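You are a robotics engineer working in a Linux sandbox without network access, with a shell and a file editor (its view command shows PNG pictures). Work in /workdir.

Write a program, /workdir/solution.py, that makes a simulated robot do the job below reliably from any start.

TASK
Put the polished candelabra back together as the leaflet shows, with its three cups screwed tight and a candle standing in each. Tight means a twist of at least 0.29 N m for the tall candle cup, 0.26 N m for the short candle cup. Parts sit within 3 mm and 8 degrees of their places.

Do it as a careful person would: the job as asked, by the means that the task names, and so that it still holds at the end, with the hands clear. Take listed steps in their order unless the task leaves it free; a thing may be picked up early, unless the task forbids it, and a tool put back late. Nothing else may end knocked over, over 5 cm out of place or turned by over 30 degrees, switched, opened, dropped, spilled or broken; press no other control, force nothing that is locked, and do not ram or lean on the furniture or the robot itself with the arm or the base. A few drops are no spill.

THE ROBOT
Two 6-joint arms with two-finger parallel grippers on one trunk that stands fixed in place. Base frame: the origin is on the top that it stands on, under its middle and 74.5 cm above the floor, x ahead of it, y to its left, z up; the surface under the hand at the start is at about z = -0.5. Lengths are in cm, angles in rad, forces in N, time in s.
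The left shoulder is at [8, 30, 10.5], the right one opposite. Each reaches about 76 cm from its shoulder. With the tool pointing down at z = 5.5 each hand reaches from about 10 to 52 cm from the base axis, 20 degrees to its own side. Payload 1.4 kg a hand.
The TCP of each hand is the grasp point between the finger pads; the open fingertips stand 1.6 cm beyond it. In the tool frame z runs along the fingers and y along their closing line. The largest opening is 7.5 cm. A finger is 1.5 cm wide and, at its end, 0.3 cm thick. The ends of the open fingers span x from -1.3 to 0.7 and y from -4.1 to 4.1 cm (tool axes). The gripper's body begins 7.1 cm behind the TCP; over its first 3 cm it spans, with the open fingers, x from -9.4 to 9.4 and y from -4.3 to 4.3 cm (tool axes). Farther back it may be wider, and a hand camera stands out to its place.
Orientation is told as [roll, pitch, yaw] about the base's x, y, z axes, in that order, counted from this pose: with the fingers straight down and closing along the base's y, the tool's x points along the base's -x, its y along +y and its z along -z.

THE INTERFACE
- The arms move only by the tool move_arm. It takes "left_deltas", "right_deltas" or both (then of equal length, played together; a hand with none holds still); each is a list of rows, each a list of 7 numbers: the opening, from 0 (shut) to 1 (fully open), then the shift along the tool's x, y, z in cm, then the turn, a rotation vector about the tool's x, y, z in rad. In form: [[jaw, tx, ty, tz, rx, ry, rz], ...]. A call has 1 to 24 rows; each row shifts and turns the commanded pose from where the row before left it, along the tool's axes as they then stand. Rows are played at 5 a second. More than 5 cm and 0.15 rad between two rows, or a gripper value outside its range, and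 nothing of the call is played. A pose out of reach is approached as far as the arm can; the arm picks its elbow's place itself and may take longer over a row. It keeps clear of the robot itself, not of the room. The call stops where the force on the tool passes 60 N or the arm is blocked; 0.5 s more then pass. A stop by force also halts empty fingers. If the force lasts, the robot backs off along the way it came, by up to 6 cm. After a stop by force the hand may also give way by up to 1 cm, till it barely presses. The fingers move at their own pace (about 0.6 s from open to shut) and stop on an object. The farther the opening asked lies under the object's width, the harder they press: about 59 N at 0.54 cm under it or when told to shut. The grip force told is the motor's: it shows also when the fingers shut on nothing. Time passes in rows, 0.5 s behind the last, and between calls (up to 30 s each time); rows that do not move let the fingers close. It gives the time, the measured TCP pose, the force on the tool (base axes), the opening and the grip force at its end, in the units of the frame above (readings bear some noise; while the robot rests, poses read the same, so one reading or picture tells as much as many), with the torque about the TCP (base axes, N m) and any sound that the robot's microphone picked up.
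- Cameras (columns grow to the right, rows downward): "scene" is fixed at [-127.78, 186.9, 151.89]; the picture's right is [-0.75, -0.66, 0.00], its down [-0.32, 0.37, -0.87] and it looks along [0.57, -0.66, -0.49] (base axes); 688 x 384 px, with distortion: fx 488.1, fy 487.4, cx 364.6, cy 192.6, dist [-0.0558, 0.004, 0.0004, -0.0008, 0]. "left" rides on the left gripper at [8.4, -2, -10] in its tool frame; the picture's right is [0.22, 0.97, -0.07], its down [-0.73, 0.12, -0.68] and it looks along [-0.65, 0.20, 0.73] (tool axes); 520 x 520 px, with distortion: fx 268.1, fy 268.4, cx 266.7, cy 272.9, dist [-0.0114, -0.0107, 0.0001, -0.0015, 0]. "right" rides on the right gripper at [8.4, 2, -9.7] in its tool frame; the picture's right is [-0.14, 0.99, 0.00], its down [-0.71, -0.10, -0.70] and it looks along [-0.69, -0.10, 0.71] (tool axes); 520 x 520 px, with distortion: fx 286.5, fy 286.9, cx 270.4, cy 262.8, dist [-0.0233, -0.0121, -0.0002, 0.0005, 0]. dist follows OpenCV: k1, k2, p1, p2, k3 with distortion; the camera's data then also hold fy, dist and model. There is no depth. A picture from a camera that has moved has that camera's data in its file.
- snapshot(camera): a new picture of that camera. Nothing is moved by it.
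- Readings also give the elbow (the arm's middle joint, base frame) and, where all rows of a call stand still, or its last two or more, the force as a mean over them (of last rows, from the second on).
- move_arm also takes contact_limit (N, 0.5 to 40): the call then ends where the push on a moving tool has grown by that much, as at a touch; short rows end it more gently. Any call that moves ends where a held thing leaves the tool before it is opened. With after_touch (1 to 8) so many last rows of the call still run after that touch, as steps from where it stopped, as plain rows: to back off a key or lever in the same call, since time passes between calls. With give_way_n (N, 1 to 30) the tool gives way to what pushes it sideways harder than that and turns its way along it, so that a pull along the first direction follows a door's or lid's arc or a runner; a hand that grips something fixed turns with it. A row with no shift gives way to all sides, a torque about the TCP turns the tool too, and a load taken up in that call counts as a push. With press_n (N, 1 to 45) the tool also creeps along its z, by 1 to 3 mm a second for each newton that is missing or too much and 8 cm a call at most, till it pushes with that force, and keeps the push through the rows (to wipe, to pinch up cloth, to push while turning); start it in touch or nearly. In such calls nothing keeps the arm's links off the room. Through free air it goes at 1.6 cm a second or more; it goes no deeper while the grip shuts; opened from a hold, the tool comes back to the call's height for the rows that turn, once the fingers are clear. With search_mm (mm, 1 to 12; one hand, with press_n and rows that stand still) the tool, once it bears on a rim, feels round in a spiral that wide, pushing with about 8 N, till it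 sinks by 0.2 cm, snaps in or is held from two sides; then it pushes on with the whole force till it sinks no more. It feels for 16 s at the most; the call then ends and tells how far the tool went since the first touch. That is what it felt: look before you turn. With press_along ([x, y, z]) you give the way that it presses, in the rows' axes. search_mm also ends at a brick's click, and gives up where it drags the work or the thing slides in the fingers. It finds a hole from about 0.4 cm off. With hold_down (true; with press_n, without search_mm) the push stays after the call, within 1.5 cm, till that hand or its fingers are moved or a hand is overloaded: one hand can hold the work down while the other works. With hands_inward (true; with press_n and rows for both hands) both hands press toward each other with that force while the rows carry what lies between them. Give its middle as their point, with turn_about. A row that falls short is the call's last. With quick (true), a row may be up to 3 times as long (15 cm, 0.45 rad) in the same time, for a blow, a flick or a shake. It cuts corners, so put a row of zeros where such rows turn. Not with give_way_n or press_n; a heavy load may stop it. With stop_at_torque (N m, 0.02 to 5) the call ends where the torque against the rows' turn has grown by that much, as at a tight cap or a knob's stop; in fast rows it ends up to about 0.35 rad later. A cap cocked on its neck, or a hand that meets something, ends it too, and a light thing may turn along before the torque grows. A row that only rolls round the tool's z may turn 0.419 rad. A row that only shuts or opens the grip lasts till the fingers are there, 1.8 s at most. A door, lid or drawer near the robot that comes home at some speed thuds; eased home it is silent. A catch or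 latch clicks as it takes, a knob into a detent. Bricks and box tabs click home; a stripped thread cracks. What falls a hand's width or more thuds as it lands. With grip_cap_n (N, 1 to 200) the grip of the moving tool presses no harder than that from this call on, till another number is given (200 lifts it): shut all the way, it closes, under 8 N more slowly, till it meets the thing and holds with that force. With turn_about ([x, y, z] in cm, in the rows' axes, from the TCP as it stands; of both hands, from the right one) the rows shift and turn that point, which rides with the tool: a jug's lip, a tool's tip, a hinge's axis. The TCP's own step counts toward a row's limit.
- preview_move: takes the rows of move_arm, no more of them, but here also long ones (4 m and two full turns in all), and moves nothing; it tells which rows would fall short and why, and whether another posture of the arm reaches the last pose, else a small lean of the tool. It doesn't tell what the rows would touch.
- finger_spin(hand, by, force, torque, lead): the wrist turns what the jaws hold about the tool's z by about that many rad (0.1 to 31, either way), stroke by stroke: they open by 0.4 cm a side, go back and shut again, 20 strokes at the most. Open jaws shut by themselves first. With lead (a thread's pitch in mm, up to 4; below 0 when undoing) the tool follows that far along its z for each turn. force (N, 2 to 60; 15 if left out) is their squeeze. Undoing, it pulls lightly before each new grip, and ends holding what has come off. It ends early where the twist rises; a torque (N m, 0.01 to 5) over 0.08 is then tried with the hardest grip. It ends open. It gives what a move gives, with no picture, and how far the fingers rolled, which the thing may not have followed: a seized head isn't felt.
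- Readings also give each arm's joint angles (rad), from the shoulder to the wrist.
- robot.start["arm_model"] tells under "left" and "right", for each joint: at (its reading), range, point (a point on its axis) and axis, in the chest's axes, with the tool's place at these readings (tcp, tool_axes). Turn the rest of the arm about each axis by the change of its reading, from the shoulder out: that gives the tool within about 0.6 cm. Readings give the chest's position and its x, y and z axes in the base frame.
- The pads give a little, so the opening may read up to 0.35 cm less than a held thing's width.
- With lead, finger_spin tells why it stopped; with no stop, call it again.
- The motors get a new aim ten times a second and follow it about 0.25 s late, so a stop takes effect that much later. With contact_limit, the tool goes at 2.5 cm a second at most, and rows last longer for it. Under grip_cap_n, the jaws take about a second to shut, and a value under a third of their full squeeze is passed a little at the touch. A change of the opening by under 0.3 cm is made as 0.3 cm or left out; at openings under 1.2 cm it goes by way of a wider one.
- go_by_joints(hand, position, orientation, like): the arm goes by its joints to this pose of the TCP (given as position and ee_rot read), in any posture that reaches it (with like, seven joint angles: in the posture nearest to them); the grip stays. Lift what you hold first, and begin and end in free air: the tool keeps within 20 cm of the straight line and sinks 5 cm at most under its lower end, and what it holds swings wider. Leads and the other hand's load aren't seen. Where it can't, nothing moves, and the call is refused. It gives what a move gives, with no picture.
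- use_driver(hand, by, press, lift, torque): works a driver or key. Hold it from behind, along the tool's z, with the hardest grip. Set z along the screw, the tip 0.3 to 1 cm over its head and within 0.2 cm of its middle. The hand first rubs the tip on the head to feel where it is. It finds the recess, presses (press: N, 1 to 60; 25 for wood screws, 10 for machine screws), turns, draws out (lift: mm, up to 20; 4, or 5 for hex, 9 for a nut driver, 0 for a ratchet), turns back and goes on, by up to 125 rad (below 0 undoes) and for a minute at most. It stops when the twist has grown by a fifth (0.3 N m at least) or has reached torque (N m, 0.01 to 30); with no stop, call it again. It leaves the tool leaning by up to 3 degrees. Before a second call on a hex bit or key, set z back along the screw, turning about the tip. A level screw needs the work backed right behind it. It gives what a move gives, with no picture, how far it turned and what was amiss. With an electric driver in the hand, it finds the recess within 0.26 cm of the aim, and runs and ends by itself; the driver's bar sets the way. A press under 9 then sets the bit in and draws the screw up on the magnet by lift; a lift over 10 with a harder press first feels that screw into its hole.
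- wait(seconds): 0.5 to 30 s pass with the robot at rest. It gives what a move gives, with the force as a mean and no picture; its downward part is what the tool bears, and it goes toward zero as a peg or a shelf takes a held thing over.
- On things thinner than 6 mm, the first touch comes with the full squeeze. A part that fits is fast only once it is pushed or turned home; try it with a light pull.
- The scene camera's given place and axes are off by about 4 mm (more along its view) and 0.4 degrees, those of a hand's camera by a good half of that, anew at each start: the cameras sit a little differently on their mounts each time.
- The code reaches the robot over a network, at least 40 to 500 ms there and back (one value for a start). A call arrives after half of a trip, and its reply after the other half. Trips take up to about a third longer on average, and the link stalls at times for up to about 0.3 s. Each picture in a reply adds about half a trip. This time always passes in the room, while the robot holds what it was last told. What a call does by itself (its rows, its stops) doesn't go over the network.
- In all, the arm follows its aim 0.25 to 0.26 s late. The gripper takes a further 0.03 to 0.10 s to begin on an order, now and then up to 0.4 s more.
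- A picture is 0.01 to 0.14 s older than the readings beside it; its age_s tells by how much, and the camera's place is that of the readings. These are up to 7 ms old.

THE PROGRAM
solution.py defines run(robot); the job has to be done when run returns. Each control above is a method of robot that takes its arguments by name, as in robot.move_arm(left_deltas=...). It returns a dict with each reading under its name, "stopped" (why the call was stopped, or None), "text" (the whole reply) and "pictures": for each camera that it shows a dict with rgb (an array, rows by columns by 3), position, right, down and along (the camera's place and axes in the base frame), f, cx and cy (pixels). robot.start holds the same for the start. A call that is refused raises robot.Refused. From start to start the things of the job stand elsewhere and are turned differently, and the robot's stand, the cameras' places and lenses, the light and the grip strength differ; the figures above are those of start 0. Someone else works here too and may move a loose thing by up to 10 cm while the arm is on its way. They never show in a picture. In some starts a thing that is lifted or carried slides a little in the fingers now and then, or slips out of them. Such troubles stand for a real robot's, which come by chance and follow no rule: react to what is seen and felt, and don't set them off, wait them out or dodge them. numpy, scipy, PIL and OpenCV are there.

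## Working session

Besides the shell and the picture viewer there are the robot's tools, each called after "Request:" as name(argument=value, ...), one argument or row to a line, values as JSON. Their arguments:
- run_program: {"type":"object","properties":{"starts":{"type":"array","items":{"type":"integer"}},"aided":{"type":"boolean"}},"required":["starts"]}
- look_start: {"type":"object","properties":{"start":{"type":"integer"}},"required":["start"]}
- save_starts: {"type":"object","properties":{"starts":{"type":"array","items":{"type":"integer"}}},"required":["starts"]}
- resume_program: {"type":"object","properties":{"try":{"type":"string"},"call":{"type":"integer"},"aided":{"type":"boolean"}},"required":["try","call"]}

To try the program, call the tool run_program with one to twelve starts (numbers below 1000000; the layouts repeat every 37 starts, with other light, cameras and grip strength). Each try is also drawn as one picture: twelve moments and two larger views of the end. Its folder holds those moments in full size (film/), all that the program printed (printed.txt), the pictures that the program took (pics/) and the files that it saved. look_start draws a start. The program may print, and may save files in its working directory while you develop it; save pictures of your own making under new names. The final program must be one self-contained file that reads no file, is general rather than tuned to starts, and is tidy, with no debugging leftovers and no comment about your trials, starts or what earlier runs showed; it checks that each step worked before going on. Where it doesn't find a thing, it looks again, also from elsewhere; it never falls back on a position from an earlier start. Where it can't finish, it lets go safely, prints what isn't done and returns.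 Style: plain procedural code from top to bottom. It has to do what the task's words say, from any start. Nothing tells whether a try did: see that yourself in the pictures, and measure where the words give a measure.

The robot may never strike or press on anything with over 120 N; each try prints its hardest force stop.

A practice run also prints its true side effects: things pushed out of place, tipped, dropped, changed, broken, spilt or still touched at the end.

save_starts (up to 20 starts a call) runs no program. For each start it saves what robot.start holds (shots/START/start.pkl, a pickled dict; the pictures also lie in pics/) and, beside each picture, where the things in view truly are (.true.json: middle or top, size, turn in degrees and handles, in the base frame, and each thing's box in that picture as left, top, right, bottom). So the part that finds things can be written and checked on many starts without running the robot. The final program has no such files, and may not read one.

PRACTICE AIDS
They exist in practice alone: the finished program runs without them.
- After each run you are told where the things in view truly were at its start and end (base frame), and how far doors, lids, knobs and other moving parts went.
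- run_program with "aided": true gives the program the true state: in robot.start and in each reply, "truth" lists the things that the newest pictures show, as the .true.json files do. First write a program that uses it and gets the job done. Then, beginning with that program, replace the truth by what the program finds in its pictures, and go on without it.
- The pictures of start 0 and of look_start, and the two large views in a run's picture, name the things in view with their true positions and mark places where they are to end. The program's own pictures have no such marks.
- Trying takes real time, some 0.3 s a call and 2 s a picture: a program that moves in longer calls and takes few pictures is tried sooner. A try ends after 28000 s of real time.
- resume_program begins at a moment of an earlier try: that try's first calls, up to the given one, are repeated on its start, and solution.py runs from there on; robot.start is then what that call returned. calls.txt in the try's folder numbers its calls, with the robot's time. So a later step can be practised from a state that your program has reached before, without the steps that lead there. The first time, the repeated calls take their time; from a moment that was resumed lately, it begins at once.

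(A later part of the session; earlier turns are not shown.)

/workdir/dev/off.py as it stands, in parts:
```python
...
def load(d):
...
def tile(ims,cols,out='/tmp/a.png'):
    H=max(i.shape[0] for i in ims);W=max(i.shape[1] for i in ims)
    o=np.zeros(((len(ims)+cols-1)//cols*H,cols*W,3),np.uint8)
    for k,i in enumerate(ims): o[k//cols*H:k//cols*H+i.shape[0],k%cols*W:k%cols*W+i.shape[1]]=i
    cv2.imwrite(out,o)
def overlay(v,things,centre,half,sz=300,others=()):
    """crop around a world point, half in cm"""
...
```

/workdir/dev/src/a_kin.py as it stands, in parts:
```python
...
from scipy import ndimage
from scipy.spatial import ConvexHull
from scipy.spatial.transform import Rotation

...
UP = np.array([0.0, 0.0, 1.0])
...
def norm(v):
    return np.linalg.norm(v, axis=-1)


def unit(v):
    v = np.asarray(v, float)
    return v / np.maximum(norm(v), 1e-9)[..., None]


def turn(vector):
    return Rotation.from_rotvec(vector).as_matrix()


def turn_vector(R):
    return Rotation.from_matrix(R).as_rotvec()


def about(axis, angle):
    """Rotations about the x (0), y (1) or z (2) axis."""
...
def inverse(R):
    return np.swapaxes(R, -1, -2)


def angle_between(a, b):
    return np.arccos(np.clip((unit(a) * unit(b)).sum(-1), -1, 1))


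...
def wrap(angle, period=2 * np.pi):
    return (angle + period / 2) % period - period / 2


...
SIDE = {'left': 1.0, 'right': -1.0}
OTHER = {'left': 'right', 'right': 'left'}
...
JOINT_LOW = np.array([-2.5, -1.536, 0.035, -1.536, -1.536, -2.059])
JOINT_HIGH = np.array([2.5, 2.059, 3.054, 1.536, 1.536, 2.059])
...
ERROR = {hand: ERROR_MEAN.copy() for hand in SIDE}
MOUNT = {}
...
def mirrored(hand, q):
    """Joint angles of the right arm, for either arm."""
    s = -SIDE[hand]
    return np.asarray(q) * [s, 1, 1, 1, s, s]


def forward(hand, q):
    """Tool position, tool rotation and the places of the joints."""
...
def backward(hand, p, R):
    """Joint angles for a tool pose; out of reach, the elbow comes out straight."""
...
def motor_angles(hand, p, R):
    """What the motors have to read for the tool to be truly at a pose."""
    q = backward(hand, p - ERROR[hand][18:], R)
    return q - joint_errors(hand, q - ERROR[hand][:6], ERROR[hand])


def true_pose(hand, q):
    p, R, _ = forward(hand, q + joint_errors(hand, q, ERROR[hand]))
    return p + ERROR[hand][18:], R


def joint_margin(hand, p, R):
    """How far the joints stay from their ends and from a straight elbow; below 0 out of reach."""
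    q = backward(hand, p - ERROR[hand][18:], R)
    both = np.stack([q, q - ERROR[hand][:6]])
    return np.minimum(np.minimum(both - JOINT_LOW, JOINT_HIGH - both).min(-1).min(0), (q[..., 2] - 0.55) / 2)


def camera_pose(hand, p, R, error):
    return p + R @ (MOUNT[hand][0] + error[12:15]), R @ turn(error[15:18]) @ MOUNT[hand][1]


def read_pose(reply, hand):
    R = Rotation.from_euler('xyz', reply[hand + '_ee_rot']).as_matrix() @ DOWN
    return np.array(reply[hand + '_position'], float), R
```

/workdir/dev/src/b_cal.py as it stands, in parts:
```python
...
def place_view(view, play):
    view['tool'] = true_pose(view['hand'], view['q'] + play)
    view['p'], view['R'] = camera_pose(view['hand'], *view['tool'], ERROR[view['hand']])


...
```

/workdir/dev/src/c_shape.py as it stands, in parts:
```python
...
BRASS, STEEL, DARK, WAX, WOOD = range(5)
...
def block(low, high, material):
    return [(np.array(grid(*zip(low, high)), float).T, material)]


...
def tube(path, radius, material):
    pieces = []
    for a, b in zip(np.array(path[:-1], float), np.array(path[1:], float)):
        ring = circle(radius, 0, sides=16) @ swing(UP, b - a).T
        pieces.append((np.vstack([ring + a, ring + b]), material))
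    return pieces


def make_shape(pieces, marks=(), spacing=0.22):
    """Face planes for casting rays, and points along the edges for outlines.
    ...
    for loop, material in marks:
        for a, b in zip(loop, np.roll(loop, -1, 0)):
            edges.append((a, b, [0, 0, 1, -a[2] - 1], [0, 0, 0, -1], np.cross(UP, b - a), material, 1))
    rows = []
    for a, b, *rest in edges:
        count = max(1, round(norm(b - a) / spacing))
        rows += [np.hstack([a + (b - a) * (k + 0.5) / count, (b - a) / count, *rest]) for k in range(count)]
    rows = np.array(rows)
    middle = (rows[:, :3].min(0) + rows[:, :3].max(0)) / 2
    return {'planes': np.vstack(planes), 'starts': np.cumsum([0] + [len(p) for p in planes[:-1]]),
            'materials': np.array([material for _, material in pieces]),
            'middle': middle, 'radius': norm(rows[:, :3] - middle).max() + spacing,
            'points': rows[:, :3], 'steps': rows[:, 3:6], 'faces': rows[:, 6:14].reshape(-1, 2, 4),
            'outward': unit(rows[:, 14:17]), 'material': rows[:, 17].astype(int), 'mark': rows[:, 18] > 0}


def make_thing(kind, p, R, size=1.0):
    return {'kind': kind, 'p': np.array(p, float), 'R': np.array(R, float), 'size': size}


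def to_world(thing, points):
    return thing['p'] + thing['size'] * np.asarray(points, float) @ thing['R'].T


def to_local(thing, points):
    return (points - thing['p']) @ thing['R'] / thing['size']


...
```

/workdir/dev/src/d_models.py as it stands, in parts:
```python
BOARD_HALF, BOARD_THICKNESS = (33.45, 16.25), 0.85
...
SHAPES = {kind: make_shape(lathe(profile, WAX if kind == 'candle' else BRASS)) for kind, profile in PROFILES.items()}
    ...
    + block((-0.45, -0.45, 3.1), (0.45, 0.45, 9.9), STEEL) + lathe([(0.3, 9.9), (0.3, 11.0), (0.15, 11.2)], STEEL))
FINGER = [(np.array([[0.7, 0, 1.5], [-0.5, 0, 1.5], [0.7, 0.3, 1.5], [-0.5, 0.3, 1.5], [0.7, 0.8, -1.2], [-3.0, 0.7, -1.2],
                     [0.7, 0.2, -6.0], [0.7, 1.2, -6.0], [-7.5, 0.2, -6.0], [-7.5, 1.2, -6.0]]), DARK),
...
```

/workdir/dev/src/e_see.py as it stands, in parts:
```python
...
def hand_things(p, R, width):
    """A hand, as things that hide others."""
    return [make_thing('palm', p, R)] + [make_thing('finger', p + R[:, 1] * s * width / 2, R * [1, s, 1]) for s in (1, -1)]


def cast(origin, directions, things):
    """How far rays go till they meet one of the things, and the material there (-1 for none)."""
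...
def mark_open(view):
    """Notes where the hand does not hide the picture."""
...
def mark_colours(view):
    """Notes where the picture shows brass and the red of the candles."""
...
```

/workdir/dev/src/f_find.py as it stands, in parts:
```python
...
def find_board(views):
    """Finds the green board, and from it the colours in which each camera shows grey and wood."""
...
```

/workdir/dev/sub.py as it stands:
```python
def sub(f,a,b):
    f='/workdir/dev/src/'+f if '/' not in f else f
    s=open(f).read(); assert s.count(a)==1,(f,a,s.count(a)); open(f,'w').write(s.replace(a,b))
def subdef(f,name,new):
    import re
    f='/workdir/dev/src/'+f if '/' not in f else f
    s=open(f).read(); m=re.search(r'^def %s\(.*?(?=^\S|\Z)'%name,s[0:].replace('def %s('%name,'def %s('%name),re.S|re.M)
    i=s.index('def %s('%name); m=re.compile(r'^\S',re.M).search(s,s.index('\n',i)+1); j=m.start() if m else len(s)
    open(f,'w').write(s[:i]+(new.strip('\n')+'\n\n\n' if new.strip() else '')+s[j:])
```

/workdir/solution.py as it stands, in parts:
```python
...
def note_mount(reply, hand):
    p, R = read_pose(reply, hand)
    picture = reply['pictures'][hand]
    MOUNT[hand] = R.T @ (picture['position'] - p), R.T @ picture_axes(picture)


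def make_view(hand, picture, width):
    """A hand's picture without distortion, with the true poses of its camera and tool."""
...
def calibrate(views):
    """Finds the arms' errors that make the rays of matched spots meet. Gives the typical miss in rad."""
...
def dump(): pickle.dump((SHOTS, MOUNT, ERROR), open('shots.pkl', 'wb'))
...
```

View /tmp/a.png

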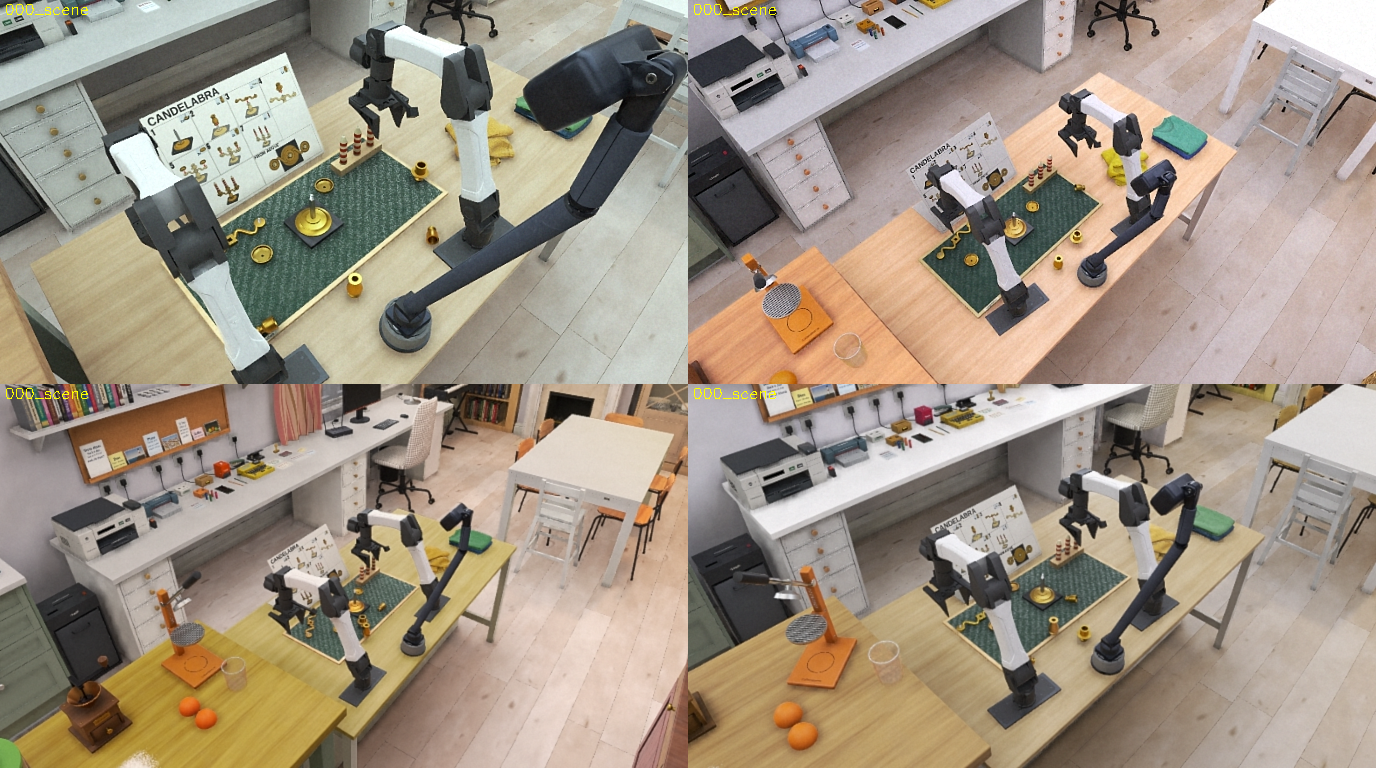

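```bash
cd /workdir/dev; python3 - <<'E'
exec(open('sub.py').read())
sub('a_kin.py',"from scipy.spatial import ConvexHull","from scipy.sparse.csgraph import dijkstra\nfrom scipy.spatial import ConvexHull")
sub('d_models.py',"FINGER = [","""# Around the board: the board itself, the table, the leaning leaflet, the laundry and the high side table.
SHAPES['room'] = make_shape(
    block((-33.45, -16.25, -9), (33.45, 16.25, 0), WOOD) + block((-99, -99, -30), (99, 99, -BOARD_THICKNESS), WOOD)
    + [(np.array([[x, y, z] for x in (-38, 38) for y, z in ((17.2, -1), (29.5, 27), (50, 27), (50, -1))]), WOOD)]
    + block((43, -32, -1), (80, 3, 6.5), WOOD) + block((-99, -60, -1), (-54, 60, 60), WOOD), spacing=50)
SHAPES['stand'] = make_shape(
    block((1.5, 18.5, -2), (9.7, 41.5, 1.5), DARK) + block((1.5, -41.5, -2), (9.7, -18.5, 1.5), DARK)
    + tube([(6, 30, 0), (6, 30, 14)], 4.6, DARK) + tube([(6, -30, 0), (6, -30, 14)], 4.6, DARK)
    + tube([(0, 0, -1), (0, 0, 90)], 6, DARK), spacing=50)
FINGER = [""")
E
cat > src/g_room.py <<'E'
# ---------------------------------------------------------------- keeping clear

THINGS = {}
HELD = {hand: None for hand in SIDE}
ARM = {hand: {} for hand in SIDE}
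PARK = [-0.1, -0.7, 1.9, 1.1, 0, 0]
RANDOM = np.random.default_rng(0)

# Balls (x, y, z, radius) that fill a finger, from its pad outward, and the rest of the hand, in the tool's axes.
FINGER_BALLS = np.array([
    [0.4, 0.15, 1.3, 0.3], [-0.3, 0.15, 1.3, 0.3], [0.4, 0.2, 0.6, 0.3], [-0.3, 0.2, 0.6, 0.3], [-1.0, 0.2, 0.6, 0.3],
    [0.35, 0.3, -0.2, 0.35], [-0.7, 0.3, -0.2, 0.35], [-1.7, 0.3, -0.2, 0.35], [0.3, 0.4, -1.2, 0.45],
    [-1.2, 0.4, -1.2, 0.45], [-2.6, 0.4, -1.2, 0.45], [0.1, 0.65, -2.4, 0.65], [-1.8, 0.6, -2.4, 0.6],
    [-3.7, 0.5, -2.4, 0.5], [-0.2, 0.95, -3.7, 0.95], [-2.6, 0.8, -3.7, 0.8], [-4.9, 0.6, -3.8, 0.6],
    [-0.4, 1.2, -5.4, 1.2], [-3.0, 1.2, -5.4, 1.2], [-6.2, 0.8, -5.0, 0.9], [-8.5, 0.8, -5.5, 1.0]])
HAND_BALLS = np.array([[x, y, -8.4, 2.2] for x in (-7.4, -4.3, -1.2) for y in (-2.7, 0, 2.7)]
                      + [[-4.4, 0, -12.5, 3.6], [-4.4, 0, -16.6, 3.8], [2.5, 0, -11.5, 2.0], [5.5, 0, -11.5, 2.0]])


def hand_balls(hand, width, held=None):
    finger = FINGER_BALLS + [0, width / 2, 0, 0]
    balls = [finger, finger * [1, -1, 1, 1], HAND_BALLS, [[*(MOUNT[hand][0] - 1.3 * MOUNT[hand][1][:, 2]), 2.7]]]
    if held:
        points = SHAPES[held['kind']]['points']
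        balls.append(np.c_[to_world(held, points[np.linspace(0, len(points) - 1, 60).astype(int)]), np.zeros(60)])
    return np.vstack(balls)


def link_balls(hand, q):
    """Middles and radii of balls that fill an arm from the shoulder to the wrist."""
    _, R, joints = forward(hand, q)
    j = np.moveaxis(joints + ERROR[hand][18:], -2, 0)
    motor = -(R @ about(2, -q[..., 5]))[..., 0]
    middles = [j[k] + (j[k + 1] - j[k]) * t for k in (0, 1) for t in (0, 0.2, 0.4, 0.6, 0.8)]
    middles += [j[2], j[3] + 3.5 * motor, j[3] + 6.5 * motor]
    return np.stack(middles, -2), np.array([5.5, 4.8, 4.2, 4.2, 4.8, 6.5, 5.5, 4.8, 4.4, 4.2, 4.6, 3.4, 3.4])


def distance_to(things, points, far=12.0):
    """How far points are from the nearest of the things; negative inside."""
    flat = points.reshape(-1, 3)
    distance = np.full(len(flat), far)
    for thing in things:
        shape = SHAPES[thing['kind']]
        local = to_local(thing, flat)
        outside = norm(np.maximum(np.abs(local - shape['middle']) - shape['half'], 0))
        for near in np.array_split(np.nonzero(outside < 3)[0], np.count_nonzero(outside < 3) // 4000 + 1):
            heights = shape['planes'].astype(np.float32) @ np.c_[local[near], np.ones(len(near))].T.astype(np.float32)
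            outside[near] = np.min([piece.max(0) for piece in np.split(heights, shape['starts'][1:])], 0)
        distance = np.minimum(distance, outside * thing['size'])
    return distance.reshape(points.shape[:-1])


def clearance(hand, p, R, width, held=None, ignore=(), give=0.0):
    """How far an arm stays from everything at these tool poses. All but the fingers keep farther off by give."""
    balls = hand_balls(hand, width, held)
    links, link_radii = link_balls(hand, backward(hand, p - ERROR[hand][18:], R))
    middles = np.concatenate([p[:, None] + balls[:, :3] @ inverse(R), links[:, 3:]], 1)
    radii = np.r_[balls[:, 3], link_radii[3:]]
    radii = radii + give * (radii > 1.5)
    gaps = distance_to([thing for name, thing in THINGS.items() if name not in ignore], middles)
    other = ARM[OTHER[hand]]
    others = hand_balls(OTHER[hand], other['width'], HELD[OTHER[hand]])[:90]
    others = np.vstack([np.c_[other['p'] + others[:, :3] @ other['R'].T, others[:, 3]],
                        np.c_[link_balls(OTHER[hand], backward(OTHER[hand], other['p'], other['R']))]])
    near = cdist(middles.reshape(-1, 3), others[::-4, :3]).min(1).reshape(gaps.shape) < 22
    gaps[near] = np.minimum(gaps[near], (cdist(middles[near], others[:, :3]) - others[:, 3]).min(1, initial=99) - 1)
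    for k in range(9):
        own = norm(middles[:, :len(balls)] - links[:, k, None]) - link_radii[k]
        gaps[:, :len(balls)] = np.minimum(gaps[:, :len(balls)], own)
    return (gaps - radii).min(1)


def joint_line(hand, start, goal, step=4.8, step_turn=0.145):
    """Joint angles along a line, so that the tool's steps fit into rows."""
    count = 1
    while True:
        q = np.linspace(start, goal, count + 1)
        p, R, _ = forward(hand, q)
        excess = max(norm(np.diff(p, axis=0)).max() / step, norm(turn_vector(R[1:] @ inverse(R[:-1]))).max() / step_turn)
        if excess <= 1:
            return q[1:]
        count = max(count + 1, int(count * excess))


def plan_way(hand, start, goal, width):
    """Motor angles by way of which an arm gets to a goal well clear of everything, or None."""
    def gaps(q):
        return clearance(hand, *true_pose(hand, q), width, HELD[hand])

    ends = np.array([start, goal])
    end_gaps = gaps(ends)
    for wanted, count in (2.5, 0), (2.5, 60), (1.5, 150):
        corners = np.array([start, goal, mirrored(hand, PARK)])
        nodes = RANDOM.dirichlet([0.5, 0.5, 0.4], count) @ corners
        nodes += RANDOM.normal(size=(count, 6)) * RANDOM.uniform(0, 0.4, (count, 1))
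        nodes[:, 1:4] -= RANDOM.uniform(0, 1, (count, 1)) * [0.3, 0.15, 0.1]
        nodes = np.clip(np.vstack([corners[2:], nodes]), JOINT_LOW + [0.1, 0.1, 0.6, 0.1, 0.15, 0.05], JOINT_HIGH - 0.1)
        nodes = np.vstack([ends, nodes[(gaps(nodes) > wanted + 1) & (count > 0)]])
        cost = cdist(nodes, nodes, 'minkowski', w=[3, 3, 3, 1, 1, 1]) + 0.3
        checked = set()
        for _ in range(count + 1):
            before = dijkstra(cost, indices=1, return_predecessors=True)[1]
            way = [0]
            while way[-1] not in (1, -9999):
                way.append(before[way[-1]])
            if way[-1] != 1:
                break
            for i, j in zip(way, way[1:]):
                if (i, j) not in checked:
                    q = joint_line(hand, nodes[i], nodes[j], 1.5, 0.1)
                    needed = np.minimum(wanted, (end_gaps - 0.2 + 6 * cdist(q, ends)).min(1))
                    if (gaps(q) < needed).any():
                        cost[i, j] = cost[j, i] = np.inf
                        break
                    checked.add((i, j))
            else:
                return nodes[way[1:]]
    return None


E
cat > src/h_move.py <<'E'
# ---------------------------------------------------------------- moving

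FULL_OPENING = 7.5


class Trouble(Exception):
    """A step did not go as planned."""


def note_readings(reply):
    for hand, arm in ARM.items():
        arm['q'] = backward(hand, *read_pose(reply, hand))
        arm['p'], arm['R'] = true_pose(hand, arm['q'])
        arm['width'] = reply[hand + '_gripper_width']


def play(robot, hand, angles, **options):
    """Commands an arm through motor angles, one for each row. Gives the last reply."""
    arm = ARM[hand]
    for batch in np.array_split(np.array(angles), (len(angles) + 23) // 24):
        rows = []
        for p, R in zip(*forward(hand, batch)[:2]):
            last_p, last_R = arm['aim']
            rows.append([arm['opening'] / FULL_OPENING, *((p - last_p) @ last_R).tolist(), *turn_vector(last_R.T @ R).tolist()])
            arm['aim'] = p, R
        reply = robot.move_arm(**{hand + '_deltas': rows}, **options)
        note_readings(reply)
        if reply['stopped']:
            arm['aim'] = read_pose(reply, hand)
            break
    return reply


def aimed_angles(hand):
    return backward(hand, *ARM[hand]['aim'])


def travel(robot, hand, goal, opening=None):
    """Takes an arm through free air to motor angles."""
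    arm = ARM[hand]
    way = plan_way(hand, arm['q'], goal, max(arm['width'], opening or 0))
    if way is None:
        raise Trouble('no free way for the %s arm' % hand)
    arm['opening'] = opening or arm['opening']
    for q in way:
        if play(robot, hand, joint_line(hand, aimed_angles(hand), q))['stopped']:
            raise Trouble('the %s arm was stopped on its way' % hand)


def park(robot, hand):
    if norm(ARM[hand]['q'] - mirrored(hand, PARK)) > 0.1:
        travel(robot, hand, mirrored(hand, PARK))


# ---------------------------------------------------------------- looking

def both_hands():
    return [thing for arm in ARM.values() for thing in hand_things(arm['p'], arm['R'], arm['width'])]


def take_view(robot, hand):
    view = make_view(hand, robot.snapshot(camera=hand)['pictures'][hand], ARM[hand]['width'])
    view['hands'] = both_hands()
    mark_open(view)
    if WOOD_YELLOW:
        mark_colours(view)
    return view


def viewpoints(hand, target, liking, distances=(11, 22), ignore=()):
    """Motor angles, best first, at which a hand's camera sees a point. Liking rates the camera's offsets from it."""
    count = 12000
    outward = unit(RANDOM.normal(size=(count, 3)))
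    outward[:, 2] = np.abs(outward[:, 2]) - 0.1
    outward = unit(outward)
    offsets = outward * RANDOM.uniform(*distances, (count, 1))
    spots = unit(np.c_[RANDOM.uniform(-0.45, 0.45, count), RANDOM.uniform(-0.55, -0.25, count), np.ones(count)])
    sight = spots @ MOUNT[hand][1].T
    R = turn(outward * RANDOM.uniform(-np.pi, np.pi, (count, 1))) @ turn(
        unit(np.cross(outward, sight)) * angle_between(sight, -outward)[:, None])
    p = target + offsets - R @ MOUNT[hand][0]
    q = backward(hand, p, R)
    rating = np.where(joint_margin(hand, p, R) > 0.06, liking(offsets) - 0.25 * norm(q - ARM[hand]['q']), -np.inf)
    best = np.argsort(-rating)[:np.isfinite(rating).sum()]
    other = ARM[OTHER[hand]]
    screens = hand_things(other['p'], other['R'], other['width']) + [t for name, t in THINGS.items() if name not in ignore]
    for some in np.array_split(best, len(best) // 40 + 1):
        some = some[cast(target, outward[some], screens)[0] > norm(offsets[some])]
        if len(some):
            for k in some[clearance(hand, p[some], R[some], ARM[hand]['width'], HELD[hand]) > 1.8]:
                yield motor_angles(hand, p[k], R[k])


E
python3 - <<'E'
exec(open('/workdir/dev/sub.py').read())
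sub('a_kin.py',"from scipy.spatial.transform","from scipy.spatial.distance import cdist\nfrom scipy.spatial.transform")
sub('c_shape.py',"'middle': middle, 'radius'","'middle': middle, 'half': corners.max(0) - middle, 'radius'")
sub('c_shape.py',"    middle = (rows[:, :3].min(0) + rows[:, :3].max(0)) / 2\n","    corners = np.vstack([corners for corners, _ in pieces + list(marks)])\n    middle = (corners.min(0) + corners.max(0)) / 2\n")
sub('c_shape.py',"norm(rows[:, :3] - middle).max() + spacing","norm(corners - middle).max()")
E
cat > wrap.py <<'E'

# ================= dev wrapper
import pickle, os, time, traceback
np.set_printoptions(precision=2, suppress=True, linewidth=200)
cv2.setNumThreads(1)
SURVEY = [[-0.12, -0.56, 1.98, 1.3, 0.4, 1.48], [0.52, 0.56, 1.17, 1.35, -1.0, 1.71], [-0.21, -0.23, 2.09, 1.12, -1.1, 1.68], [0.55, -0.37, 2.35, 0.2, -0.82, 1.4], [0.58, 0.29, 1.53, 1.38, -1.13, -0.0], [1.12, 0.02, 1.47, 1.25, -0.1, -0.99], [1.41, -0.24, 2.15, 1.13, 0.95, -1.57], [-0.16, -0.33, 1.87, 1.42, 0.12, -1.78]]
DEV = {'calls': 0, 'clock': 0, 'nv': 0, 'tag': '', 'truth': {}}
def log(*a): print('[%d %.0fs c%.0f]' % (DEV['calls'], DEV['clock'], time.process_time()), *a, file=open('log.txt', 'a'), flush=True)
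class Spy:
    def __init__(s, robot): s.r = robot; s.start = robot.start; s.Refused = robot.Refused
    def __getattr__(s, name):
        def call(**kw):
            r = getattr(s.r, name)(**kw); DEV['calls'] += 1; DEV['clock'] = r.get('clock', DEV['clock'])
            if r.get('truth'): DEV['last truth'] = r['truth']
            if name != 'snapshot':
                DEV['r'] = r
                pickle.dump((DEV['calls'], name, kw, {h: ARM[h].get('aim') for h in SIDE}, {k: v for k, v in r.items() if k not in ('pictures',)}), open('moves.pkl', 'ab'))
                if r.get('stopped'): log('STOP', name, r['stopped'])
            return r
        return call
_take_view = take_view
def take_view(robot, hand):
    v = _take_view(robot, hand); v['n'] = DEV['nv']; DEV['nv'] += 1
    d = {k: v[k] for k in ('hand', 'K', 'width', 'q', 'hands', 'n')}
    d.update(rgb=cv2.imencode('.png', v['rgb'])[1], tag=DEV['tag'], call=DEV['calls'], things=dict(THINGS), held=dict(HELD), truth=DEV.get('last truth'),
             arm={h: dict(ARM[h]) for h in SIDE}, cal=(MOUNT, ERROR, WHITE, WOOD_YELLOW))
    os.makedirs('v', exist_ok=True); pickle.dump(d, open('v/%03d.pkl' % v['n'], 'wb'))
    if DEV['tag'] == 'survey':
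        for t in DEV.get('last truth') or []: DEV['truth'][t['name'], tuple(t['centre'])] = t
    return v
def begin(robot):
    note_readings(robot.start)
    for h in SIDE: ARM[h].update(aim=read_pose(robot.start, h), opening=7.5); note_mount(robot.start, h)
def jmove(robot, h, *goals):
    qs = [aimed_angles(h)] + [np.array(g, float) for g in goals]
    return play(robot, h, np.vstack([joint_line(h, a, b) for a, b in zip(qs, qs[1:])]))
def survey(robot):
    views = []; DEV['tag'] = 'survey'
    for h in SIDE: jmove(robot, h, [ARM[h]['q'][0], 0.2, 1.25, 1.3, 0, 0], mirrored(h, PARK))
    for h in SIDE:
        for q in SURVEY:
            jmove(robot, h, mirrored(h, q)); views.append(take_view(robot, h))
        r = jmove(robot, h, mirrored(h, PARK))
    m = calibrate(views); note_readings(r); log('cal', m * 250)
    THINGS['board'] = b = find_board(views); THINGS['room'] = dict(b, kind='room'); THINGS['stand'] = make_thing('stand', [0, 0, 0], np.eye(3))
    pickle.dump((MOUNT, ERROR, WHITE, WOOD_YELLOW), open('cal.pkl', 'wb'))
    return views
KIND = {'turned stem': 'stem', 'scrolled arm': 'arm', 'tall candle cup': 'tall cup', 'short candle cup': 'short cup', 'drip pan': 'pan', 'short striped candle': 'candle', 'candelabra foot': 'foot'}
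E
cat > exp2.py <<'E'
def run(robot):
    robot = Spy(robot); begin(robot); survey(robot)
    T = list(DEV['truth'].values()); b = THINGS['board']
    tb = [t for t in T if t['name'] == 'candelabra foot'][0]
    o = np.array(tb['centre'][:2] + [tb['foot_top_z'][0]]); G = b['R'] @ about(2, -np.radians(tb['yaw']))
    todo = []
    for k, t in enumerate(T):
        if t['name'] in KIND:
            c = b['p'] + G @ (t['centre'] - o); s = np.array(t['size']) / 2
            if t['tilt'] > 30: s[:] = s.max()
            name = KIND[t['name']] + str(k)
            SHAPES[name] = make_shape(block(-s, s, BRASS), spacing=5)
            THINGS[name] = make_thing(name, c, G @ about(2, np.radians(t['yaw'])))
            if 'foot' in name: THINGS[name] = dict(b, kind='foot'); todo += [(name, c + UP * 4), (name, c - UP * 3)]
            elif not any(n.startswith(KIND[t['name']]) for n, _ in todo) or 'short cup' in name: todo.append((name, c))
    for name, c in sorted(todo, key=lambda a: a[1][1]):
        h = 'left' if c[1] > 0 else 'right'; DEV['tag'] = name; park(robot, OTHER[h]); seen = []
        for el in 1.5, 0.1, 0.15, 0.7:
            def liking(o):
                u = unit(o)
                return -3 * abs(np.arcsin(u[:, 2]) - el) - 0.2 * norm(o) + 2 * np.min([np.minimum(angle_between(u, s), 1.0) for s in seen + [-UP]], 0)
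            for n, q in zip(range(3), viewpoints(h, c, liking, (13, 22) if 'arm' in name else (7, 20), [name, 'board'])):
                try: travel(robot, h, q)
                except Trouble as e: log(e); continue
                v = take_view(robot, h); seen.append(v['p'] - c); log(name, v['n'], seen[-1]); break
    for h in SIDE: park(robot, h)
E
cat > mk.sh <<'E'
#!/bin/sh
cd /workdir/dev; (echo "import os; os.environ['OMP_NUM_THREADS']='1'"; cat src/*.py wrap.py $1) > ../solution.py; python3 -c "
import time;t=time.time();exec(open('/workdir/solution.py').read());print('ok',round(time.time()-t,1))"
E
chmod +x mk.sh; ./mk.sh exp2.py
cat > /tmp/t.py <<'E'
exec(open('/workdir/dev/off.py').read())
V,T=load('/workdir/data/0'); b=find_board(V)
THINGS.update(board=b,room=dict(b,kind='room'),stand=make_thing('stand',[0,0,0],np.eye(3)),foot=dict(b,kind='foot'))
for h in SIDE:
    q=mirrored(h,PARK); p,R=true_pose(h,q); ARM[h].update(q=q,p=p,R=R,width=7.5)
for h in SIDE: print(clearance(h,ARM[h]['p'][None],ARM[h]['R'][None],7.5), [clearance(h,v['tool'][0][None],v['tool'][1][None],7.5)[0].round(1) for v in V if v['hand']==h])
for c in [(33,3,10),(20,1,3),(46,10,1),(15,24,1)]:
  for el in 1.5,0.1:
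    c=np.array(c,float); t=time.time()
    q=next(viewpoints('left',c,lambda o:-3*abs(np.arcsin(unit(o)[:,2])-el)-.2*norm(o),(7,20),['foot'])); t1=time.time()
    w=plan_way('left',ARM['left']['q'],q,7.5); ARM['left']['q']=q
    print(c,el,q,camera_pose('left',*true_pose('left',q),ERROR['left'])[0]-c,len(w),round(t1-t,2),round(time.time()-t1,2))
E
OMP_NUM_THREADS=1 python3 /tmp/t.py
```

```text
ok 0.5
[1.72] [np.float64(-1.1), np.float64(1.5), np.float64(2.9), np.float64(2.3), np.float64(-2.0), np.float64(-0.2), np.float64(-0.2), np.float64(-0.0)]
[-3.06] [np.float64(1.5), np.float64(-0.5), np.float64(1.2), np.float64(1.1), np.float64(1.5), np.float64(0.0), np.float64(0.6), np.float64(3.4)]Traceback (most recent call last):
  File "/tmp/t.py", line 12, in <module>
    print(c,el,q,camera_pose('left',*true_pose('left',q),ERROR['left'])[0]-c,len(w),round(t1-t,2),round(time.time()-t1,2))
                                                                             ~~~^^^
TypeError: object of type 'NoneType' has no len()
```

```bash
cd /workdir/dev; cat > /tmp/t2.py <<'E'
exec(open('/tmp/t.py').read().split('for h in SIDE: print')[0])
for v in V+[dict(hand=h,tool=(ARM[h]['p'],ARM[h]['R'])) for h in SIDE]:
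    h=v['hand'];p,R=v['tool'];B=hand_balls(h,7.5);L,r=link_balls(h,backward(h,p,R));M=p+B[:,:3]@R.T
    d=cdist(M,L[:9])-B[:,3:]-r[:9]; i,j=np.unravel_index(d.argmin(),d.shape)
    A=np.vstack([M,L[3:]]);ra=np.r_[B[:,3],r[3:]]
    print(h,'self',d.min().round(1),i,j,{n:((distance_to([t],A)-ra).min().round(1).item(),int((distance_to([t],A)-ra).argmin())) for n,t in THINGS.items()})
print(MOUNT)
E
OMP_NUM_THREADS=1 python3 /tmp/t2.py
```

```text
left self 3.2 52 8 {'board': (5.5, 58), 'room': (5.5, 58), 'stand': (0.0, 62), 'foot': (5.5, 58)}
left self 2.6 52 8 {'board': (5.5, 58), 'room': (5.5, 58), 'stand': (2.2, 56), 'foot': (5.5, 58)}
left self 4.9 52 8 {'board': (5.5, 58), 'room': (5.5, 58), 'stand': (3.4, 61), 'foot': (5.5, 58)}
left self 7.7 52 8 {'board': (5.5, 58), 'room': (5.5, 58), 'stand': (-0.4, 61), 'foot': (3.8, 20)}
left self 1.6 55 7 {'board': (5.5, 58), 'room': (5.5, 58), 'stand': (-0.9, 58), 'foot': (5.5, 58)}
left self 3.3 52 8 {'board': (5.5, 58), 'room': (5.5, 58), 'stand': (0.7, 61), 'foot': (5.5, 58)}
left self 4.8 52 8 {'board': (5.5, 58), 'room': (5.5, 58), 'stand': (-0.2, 51), 'foot': (5.5, 58)}
left self 2.7 52 8 {'board': (5.5, 58), 'room': (5.5, 58), 'stand': (1.0, 61), 'foot': (5.5, 58)}
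right self 5.2 52 8 {'board': (5.5, 58), 'room': (5.5, 58), 'stand': (0.8, 63), 'foot': (5.5, 58)}
right self 5.3 52 8 {'board': (5.5, 58), 'room': (5.5, 58), 'stand': (-0.9, 56), 'foot': (5.5, 58)}
right self 6.0 52 8 {'board': (5.5, 58), 'room': (5.5, 58), 'stand': (1.0, 61), 'foot': (5.5, 58)}
right self 9.7 52 8 {'board': (5.5, 58), 'room': (5.5, 58), 'stand': (0.4, 62), 'foot': (5.5, 58)}
right self 3.4 55 7 {'board': (5.5, 58), 'room': (5.5, 58), 'stand': (0.9, 59), 'foot': (5.5, 58)}
right self 5.5 52 8 {'board': (5.5, 58), 'room': (5.5, 58), 'stand': (-0.5, 62), 'foot': (5.5, 58)}
right self 6.0 52 8 {'board': (5.5, 58), 'room': (5.5, 58), 'stand': (-0.1, 65), 'foot': (5.5, 58)}
right self 4.5 52 8 {'board': (5.5, 58), 'room': (5.5, 58), 'stand': (2.9, 62), 'foot': (5.5, 58)}
left self 4.3 52 8 {'board': (5.5, 58), 'room': (5.5, 58), 'stand': (-1.3, 63), 'foot': (5.5, 58)}
right self 6.1 52 8 {'board': (5.5, 58), 'room': (5.5, 58), 'stand': (-3.0, 58), 'foot': (5.5, 58)}
{'left': (array([ 8.47, -1.94, -9.9 ]), array([[ 0.22, -0.73, -0.65],
       [ 0.97,  0.12,  0.2 ],
       [-0.07, -0.68,  0.73]])), 'right': (array([ 8.45,  2.04, -9.63]), array([[-0.14, -0.71, -0.69],
       [ 0.99, -0.09, -0.1 ],
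       [ 0.01, -0.7 ,  0.71]]))}
```

```bash
cd /workdir/dev; python3 - <<'E'
exec(open('/workdir/dev/sub.py').read())
subdef('g_room.py','distance_to','''
def distance_to(things, points, radii=0.0):
    """How far balls are from the nearest of the things; negative inside."""
    flat, radii = points.reshape(-1, 3), np.broadcast_to(radii, points.shape[:-1]).ravel()
    distance = np.full(len(flat), 99.0)
    for thing in things:
        shape = SHAPES[thing['kind']]
        local = to_local(thing, flat)
        outside = norm(np.maximum(np.abs(local - shape['middle']) - shape['half'], 0))
        near = np.nonzero(outside < radii + 4)[0]
        for some in np.array_split(near, len(near) // 4000 + 1):
            heights = shape['planes'].astype(np.float32) @ np.c_[local[some], np.ones(len(some))].T.astype(np.float32)
            outside[some] = np.min([piece.max(0) for piece in np.split(heights, shape['starts'][1:])], 0)
        distance = np.minimum(distance, outside * thing['size'])
    return (distance - radii).reshape(points.shape[:-1])
''')
sub('g_room.py',"if name not in ignore], middles)\n","if name not in ignore], middles, radii) + radii\n")
E
OMP_NUM_THREADS=1 python3 /tmp/t.py; ./mk.sh exp2.py
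```

```text
[4.75] [np.float64(4.1), np.float64(3.8), np.float64(5.1), np.float64(4.0), np.float64(1.6), np.float64(4.0), np.float64(2.7), np.float64(3.4)]
[4.93] [np.float64(4.7), np.float64(4.4), np.float64(5.7), np.float64(4.9), np.float64(3.1), np.float64(4.0), np.float64(0.6), np.float64(4.0)]
[33.  3. 10.] 1.5 [-1.03  0.86  0.88  1.41 -0.27  0.7 ] [0.28 0.62 8.27] 2 0.02 0.12
[33.  3. 10.] 0.1 [-1.1   0.7   1.21  1.04 -1.04 -0.31] [-7.31 -2.43  1.21] 2 0.02 0.01
[20.  1.  3.] 1.5 [-1.12  0.6   1.33  1.18  0.28  0.09] [-1.79  2.07 12.97] 2 0.03 0.02
[20.  1.  3.] 0.1 [-1.36  0.24  1.94  0.73 -0.98 -0.98] [-7.29 -0.16  2.54] 2 0.02 0.1
[46. 10.  1.] 1.5 [-0.26  0.62  1.25  1.28  0.07 -1.57] [-0.66 -3.9  15.93] 2 0.04 0.18
[46. 10.  1.] 0.1 [-0.29  0.4   1.76  0.54  0.95  0.89] [-6.02 10.28  4.12] 2 0.06 0.02
[15. 24.  1.] 1.5 [-1.31 -0.29  2.42  1.   -0.3   0.63] [ 1.64  1.26 15.82] 3 0.05 0.07
[15. 24.  1.] 0.1 [-1.03 -0.21  2.34  1.26 -0.61 -1.56] [ -5.67 -11.4    7.99] 2 0.18 0.1
ok 0.4
```

Request:
run_program(
  starts=[0,4,8],
  aided=true,
)

```text
start 0: the program ran to its end; ended at 272 s after 158 calls; force stops 0; side effects: none; picture: runs/008_start0/film.png
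truly, at the start (base frame, cm): turned stem middle [19.9, 1.2, 3.2], turned -64.0 degrees; scrolled arm middle [48.1, 20.7, 1.5], turned -94.0 degrees; short striped candle middle [41.3, -16.0, 6.0], turned -115.0 degrees; drip pan middle [30.3, 27.2, 0.9], turned 72.0 degrees; short striped candle middle [41.1, -21.1, 6.0], turned -28.0 degrees; drip pan middle [46.5, -10.6, 0.9], turned 120.0 degrees; short striped candle middle [40.8, -26.3, 6.0], turned -98.0 degrees; tall candle cup middle [19.8, -22.2, 2.9], turned -26.0 degrees; short candle cup middle [28.5, -32.5, 0.9], turned 149.0 degrees; green project board middle [32.9, 3.3, 1.1], turned -93.0 degrees; candelabra foot middle [32.9, 3.3, 5.9], turned -93.0 degrees; candelabra leaflet middle [60.9, 1.9, 12.8], turned -93.0 degrees; yellow t-shirt middle [20.2, -54.2, 1.7], its own corners (two of the hem, then the upper outer ends) [[15.1, -56.3, -0.2], [20.7, -53.6, -0.3], [23.2, -60.5, -0.4], [16.4, -42.5, -0.3]], the middle of its top edge [25.0, -50.9, -0.3], 22% lying open
truly, at the end (base frame, cm): turned stem middle [19.9, 1.2, 3.2], turned -64.0 degrees; scrolled arm middle [48.1, 20.7, 1.5], turned -94.0 degrees; short striped candle middle [41.3, -16.0, 6.0], turned -115.0 degrees; drip pan middle [30.3, 27.2, 0.9], turned 72.0 degrees; short striped candle middle [41.1, -21.1, 6.0], turned -28.0 degrees; drip pan middle [46.5, -10.6, 0.9], turned 120.0 degrees; short striped candle middle [40.8, -26.3, 6.0], turned -98.0 degrees; short candle cup middle [28.5, -32.5, 0.9], turned 149.0 degrees; yellow t-shirt middle [20.2, -54.2, 1.7], its own corners (two of the hem, then the upper outer ends) [[15.1, -56.3, -0.2], [20.7, -53.6, -0.3], [23.2, -60.5, -0.4], [16.4, -42.5, -0.3]], the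 middle of its top edge [25.0, -50.9, -0.3], 22% lying open; candelabra foot middle [32.9, 3.3, 5.9], turned -93.0 degrees; green project board middle [32.9, 3.3, 1.1], turned -93.0 degrees; tumbler middle [29.9, 75.5, 21.6], turned 177.0 degrees

start 4: the program ran to its end; ended at 258 s after 157 calls; force stops 0; side effects: none; picture: runs/008_start4/film.png
truly, at the start (base frame, cm): turned stem middle [12.7, 20.7, 1.1], turned 87.0 degrees; scrolled arm middle [48.8, 30.5, 1.5], turned -87.0 degrees; short striped candle middle [44.2, -10.3, 6.0], turned 140.0 degrees; drip pan middle [31.8, 22.5, 0.9], turned -110.0 degrees; short striped candle middle [44.0, -15.5, 6.0], turned 112.0 degrees; drip pan middle [35.9, -6.6, 0.9], turned 16.0 degrees; short striped candle middle [43.8, -20.6, 6.0], turned 127.0 degrees; tall candle cup middle [21.1, -5.1, 2.9], turned -67.0 degrees; short candle cup middle [21.0, 37.9, 1.7], turned -161.0 degrees; short candle cup middle [22.1, -21.8, 1.7], turned -162.0 degrees; candelabra foot middle [35.5, 8.7, 5.8], turned -92.0 degrees; green project board middle [35.5, 8.7, 1.0], turned -92.0 degrees; yellow t-shirt middle [23.6, -48.9, 1.7], its own corners (two of the hem, then the upper outer ends) [[18.5, -51.1, -0.2], [24.0, -48.4, -0.3], [26.6, -55.2, -0.4], [19.6, -37.3, -0.4]], the middle of its top edge [28.3, -45.6, -0.3], 22% lying open; candelabra leaflet middle [63.5, 7.7, 12.8], turned -92.0 degrees
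truly, at the end (base frame, cm): turned stem middle [12.7, 20.7, 1.1], turned 87.0 degrees; scrolled arm middle [48.8, 30.5, 1.5], turned -87.0 degrees; short striped candle middle [44.2, -10.3, 6.0], turned 140.0 degrees; drip pan middle [31.8, 22.5, 0.9], turned -110.0 degrees; short striped candle middle [44.0, -15.5, 6.0], turned 112.0 degrees; drip pan middle [35.9, -6.6, 0.9], turned 16.0 degrees; short striped candle middle [43.8, -20.6, 6.0], turned 127.0 degrees; tall candle cup middle [21.1, -5.1, 2.9], turned -67.0 degrees; short candle cup middle [21.0, 37.9, 1.7], turned -161.0 degrees; short candle cup middle [22.1, -21.8, 1.7], turned -162.0 degrees; yellow t-shirt middle [23.6, -48.9, 1.7], its own corners (two of the hem, then the upper outer ends) [[18.5, -51.1, -0.2], [24.0, -48.4, -0.3], [26.6, -55.2, -0.4], [19.6, -37.3, -0.4]], the middle of its top edge [28.3, -45.6, -0.3], 22% lying open; candelabra foot middle [35.5, 8.7, 5.8], turned -92.0 degrees; green project board middle [35.5, 8.7, 1.0], turned -92.0 degrees

start 8: the program ran to its end; ended at 242 s after 154 calls; force stops 0; side effects: none; picture: runs/008_start8/film.png
truly, at the start (base frame, cm): turned stem middle [20.9, 4.7, 3.1], turned 75.0 degrees; scrolled arm middle [42.3, 19.6, 1.4], turned 90.0 degrees; short striped candle middle [47.5, -22.3, 6.0], turned 15.0 degrees; drip pan middle [35.4, 18.1, 0.8], turned -153.0 degrees; short striped candle middle [48.0, -27.6, 6.0], turned -59.0 degrees; drip pan middle [47.7, 1.0, 0.8], turned 72.0 degrees; short striped candle middle [48.4, -32.9, 6.0], turned -39.0 degrees; tall candle cup middle [12.3, -1.4, 2.0], turned 31.0 degrees; short candle cup middle [16.3, 19.7, 1.0], turned 139.0 degrees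; short candle cup middle [28.0, -10.6, 1.6], turned -57.0 degrees; green project board middle [36.3, -3.9, 1.0], turned -85.0 degrees; candelabra foot middle [36.3, -3.9, 5.9], turned -85.0 degrees; tumbler middle [25.5, 60.6, 21.4], turned 167.0 degrees; yellow t-shirt middle [31.4, -62.6, 1.6], its own corners (two of the hem, then the upper outer ends) [[26.6, -65.3, -0.3], [31.7, -62.0, -0.5], [35.2, -68.5, -0.5], [26.1, -51.5, -0.5]], the middle of its top edge [35.6, -58.7, -0.4], 22% lying open; candelabra leaflet middle [64.7, -0.8, 12.6], turned -83.0 degrees; citrus press middle [42.4, 73.2, 30.4], turned -136.0 degrees
truly, at the end (base frame, cm): scrolled arm middle [42.3, 19.6, 1.4], turned 90.0 degrees; short striped candle middle [47.5, -22.3, 6.0], turned 15.0 degrees; drip pan middle [31.1, 23.9, 0.8], turned -155.0 degrees; short striped candle middle [48.0, -27.6, 6.0], turned -59.0 degrees; drip pan middle [47.7, 1.0, 0.8], turned 72.0 degrees; short striped candle middle [48.4, -32.9, 6.0], turned -39.0 degrees; short candle cup middle [16.3, 19.7, 1.0], turned 139.0 degrees; short candle cup middle [28.0, -10.6, 1.6], turned -57.0 degrees; tumbler middle [25.5, 60.6, 21.4], turned 167.0 degrees; candelabra foot middle [36.3, -3.9, 5.9], turned -85.0 degrees; green project board middle [36.3, -3.9, 1.0], turned -85.0 degrees; yellow t-shirt middle [31.4, -62.6, 1.6], its own corners (two of the hem, then the upper outer ends) [[26.6, -65.3, -0.3], [31.7, -62.0, -0.5], [35.2, -68.5, -0.5], [26.1, -51.5, -0.5]], the middle of its top edge [35.6, -58.7, -0.4], 22% lying open; citrus press middle [42.4, 73.2, 30.4], turned -136.0 degrees
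```

```bash
cd /workdir/dev; cat >> off.py <<'E'
def loadv(d,ns=None):
    d=d if '/' in d else '/workdir/runs/'+d
    for a,b in zip((MOUNT,ERROR,WHITE,WOOD_YELLOW),pickle.load(open(d+'/cal.pkl','rb'))): a.update(b)
    V=[]
    for f in sorted(glob.glob(d+'/v/*.pkl')):
        if ns is not None and int(f[-7:-4]) not in ns: continue
        v=pickle.load(open(f,'rb')); v['rgb']=cv2.imdecode(v['rgb'],1); place_view(v,np.zeros(6))
        if v['tag']=='survey':
            v['hands']=[t for h in SIDE for t in hand_things(*true_pose(h,v['arm'][h]['q']),v['arm'][h]['width'])]
        mark_open(v); mark_colours(v); V.append(v)
    return V
def moves(d):
    d=d if '/' in d else '/workdir/runs/'+d
    f=open(d+'/moves.pkl','rb');o=[]
    while True:
        try: o.append(pickle.load(f))
        except EOFError: return o
def label(im,s):
    cv2.putText(im,str(s),(3,13),0,.45,(0,0,0),3); cv2.putText(im,str(s),(3,13),0,.45,(255,255,255),1); return im
E
for s in 0 4 8; do mkdir -p ../data/c$s; cp -r ../runs/008_start$s/{v,cal.pkl,moves.pkl,log.txt} ../data/c$s/; done
grep -c . ../data/c0/log.txt; grep -h -i "stop\|no free" ../data/c*/log.txt; tail -1 ../data/c0/log.txt; head -3 ../runs/008_start0/calls.txt | cut -c1-200
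cat > /tmp/t.py <<'E'
exec(open('/workdir/dev/off.py').read())
V=loadv('/workdir/data/c0')
ims=[]
for v in V[16:]:
    t=v['things'][v['tag']]; c=t['p']+(UP*(9 if len([1 for w in V[16:v['n']] if w['tag']==v['tag']])<4 else 3) if 'foot' in v['tag'] else 0)
    ims.append(label(overlay(v,[],c,11 if 'arm' in v['tag'] else 6.5 if 'candle' in v['tag'] or 'foot' in v['tag'] else 3.4,200),v['n']))
tile(ims,8)
E
OMP_NUM_THREADS=1 python3 /tmp/t.py
```

```text
37
[156 267s c16] pan3 51 [-2.71  7.85  7.77]
1 2.1 s move_arm
2 4.6 s move_arm
3 7.8 s move_arm
```

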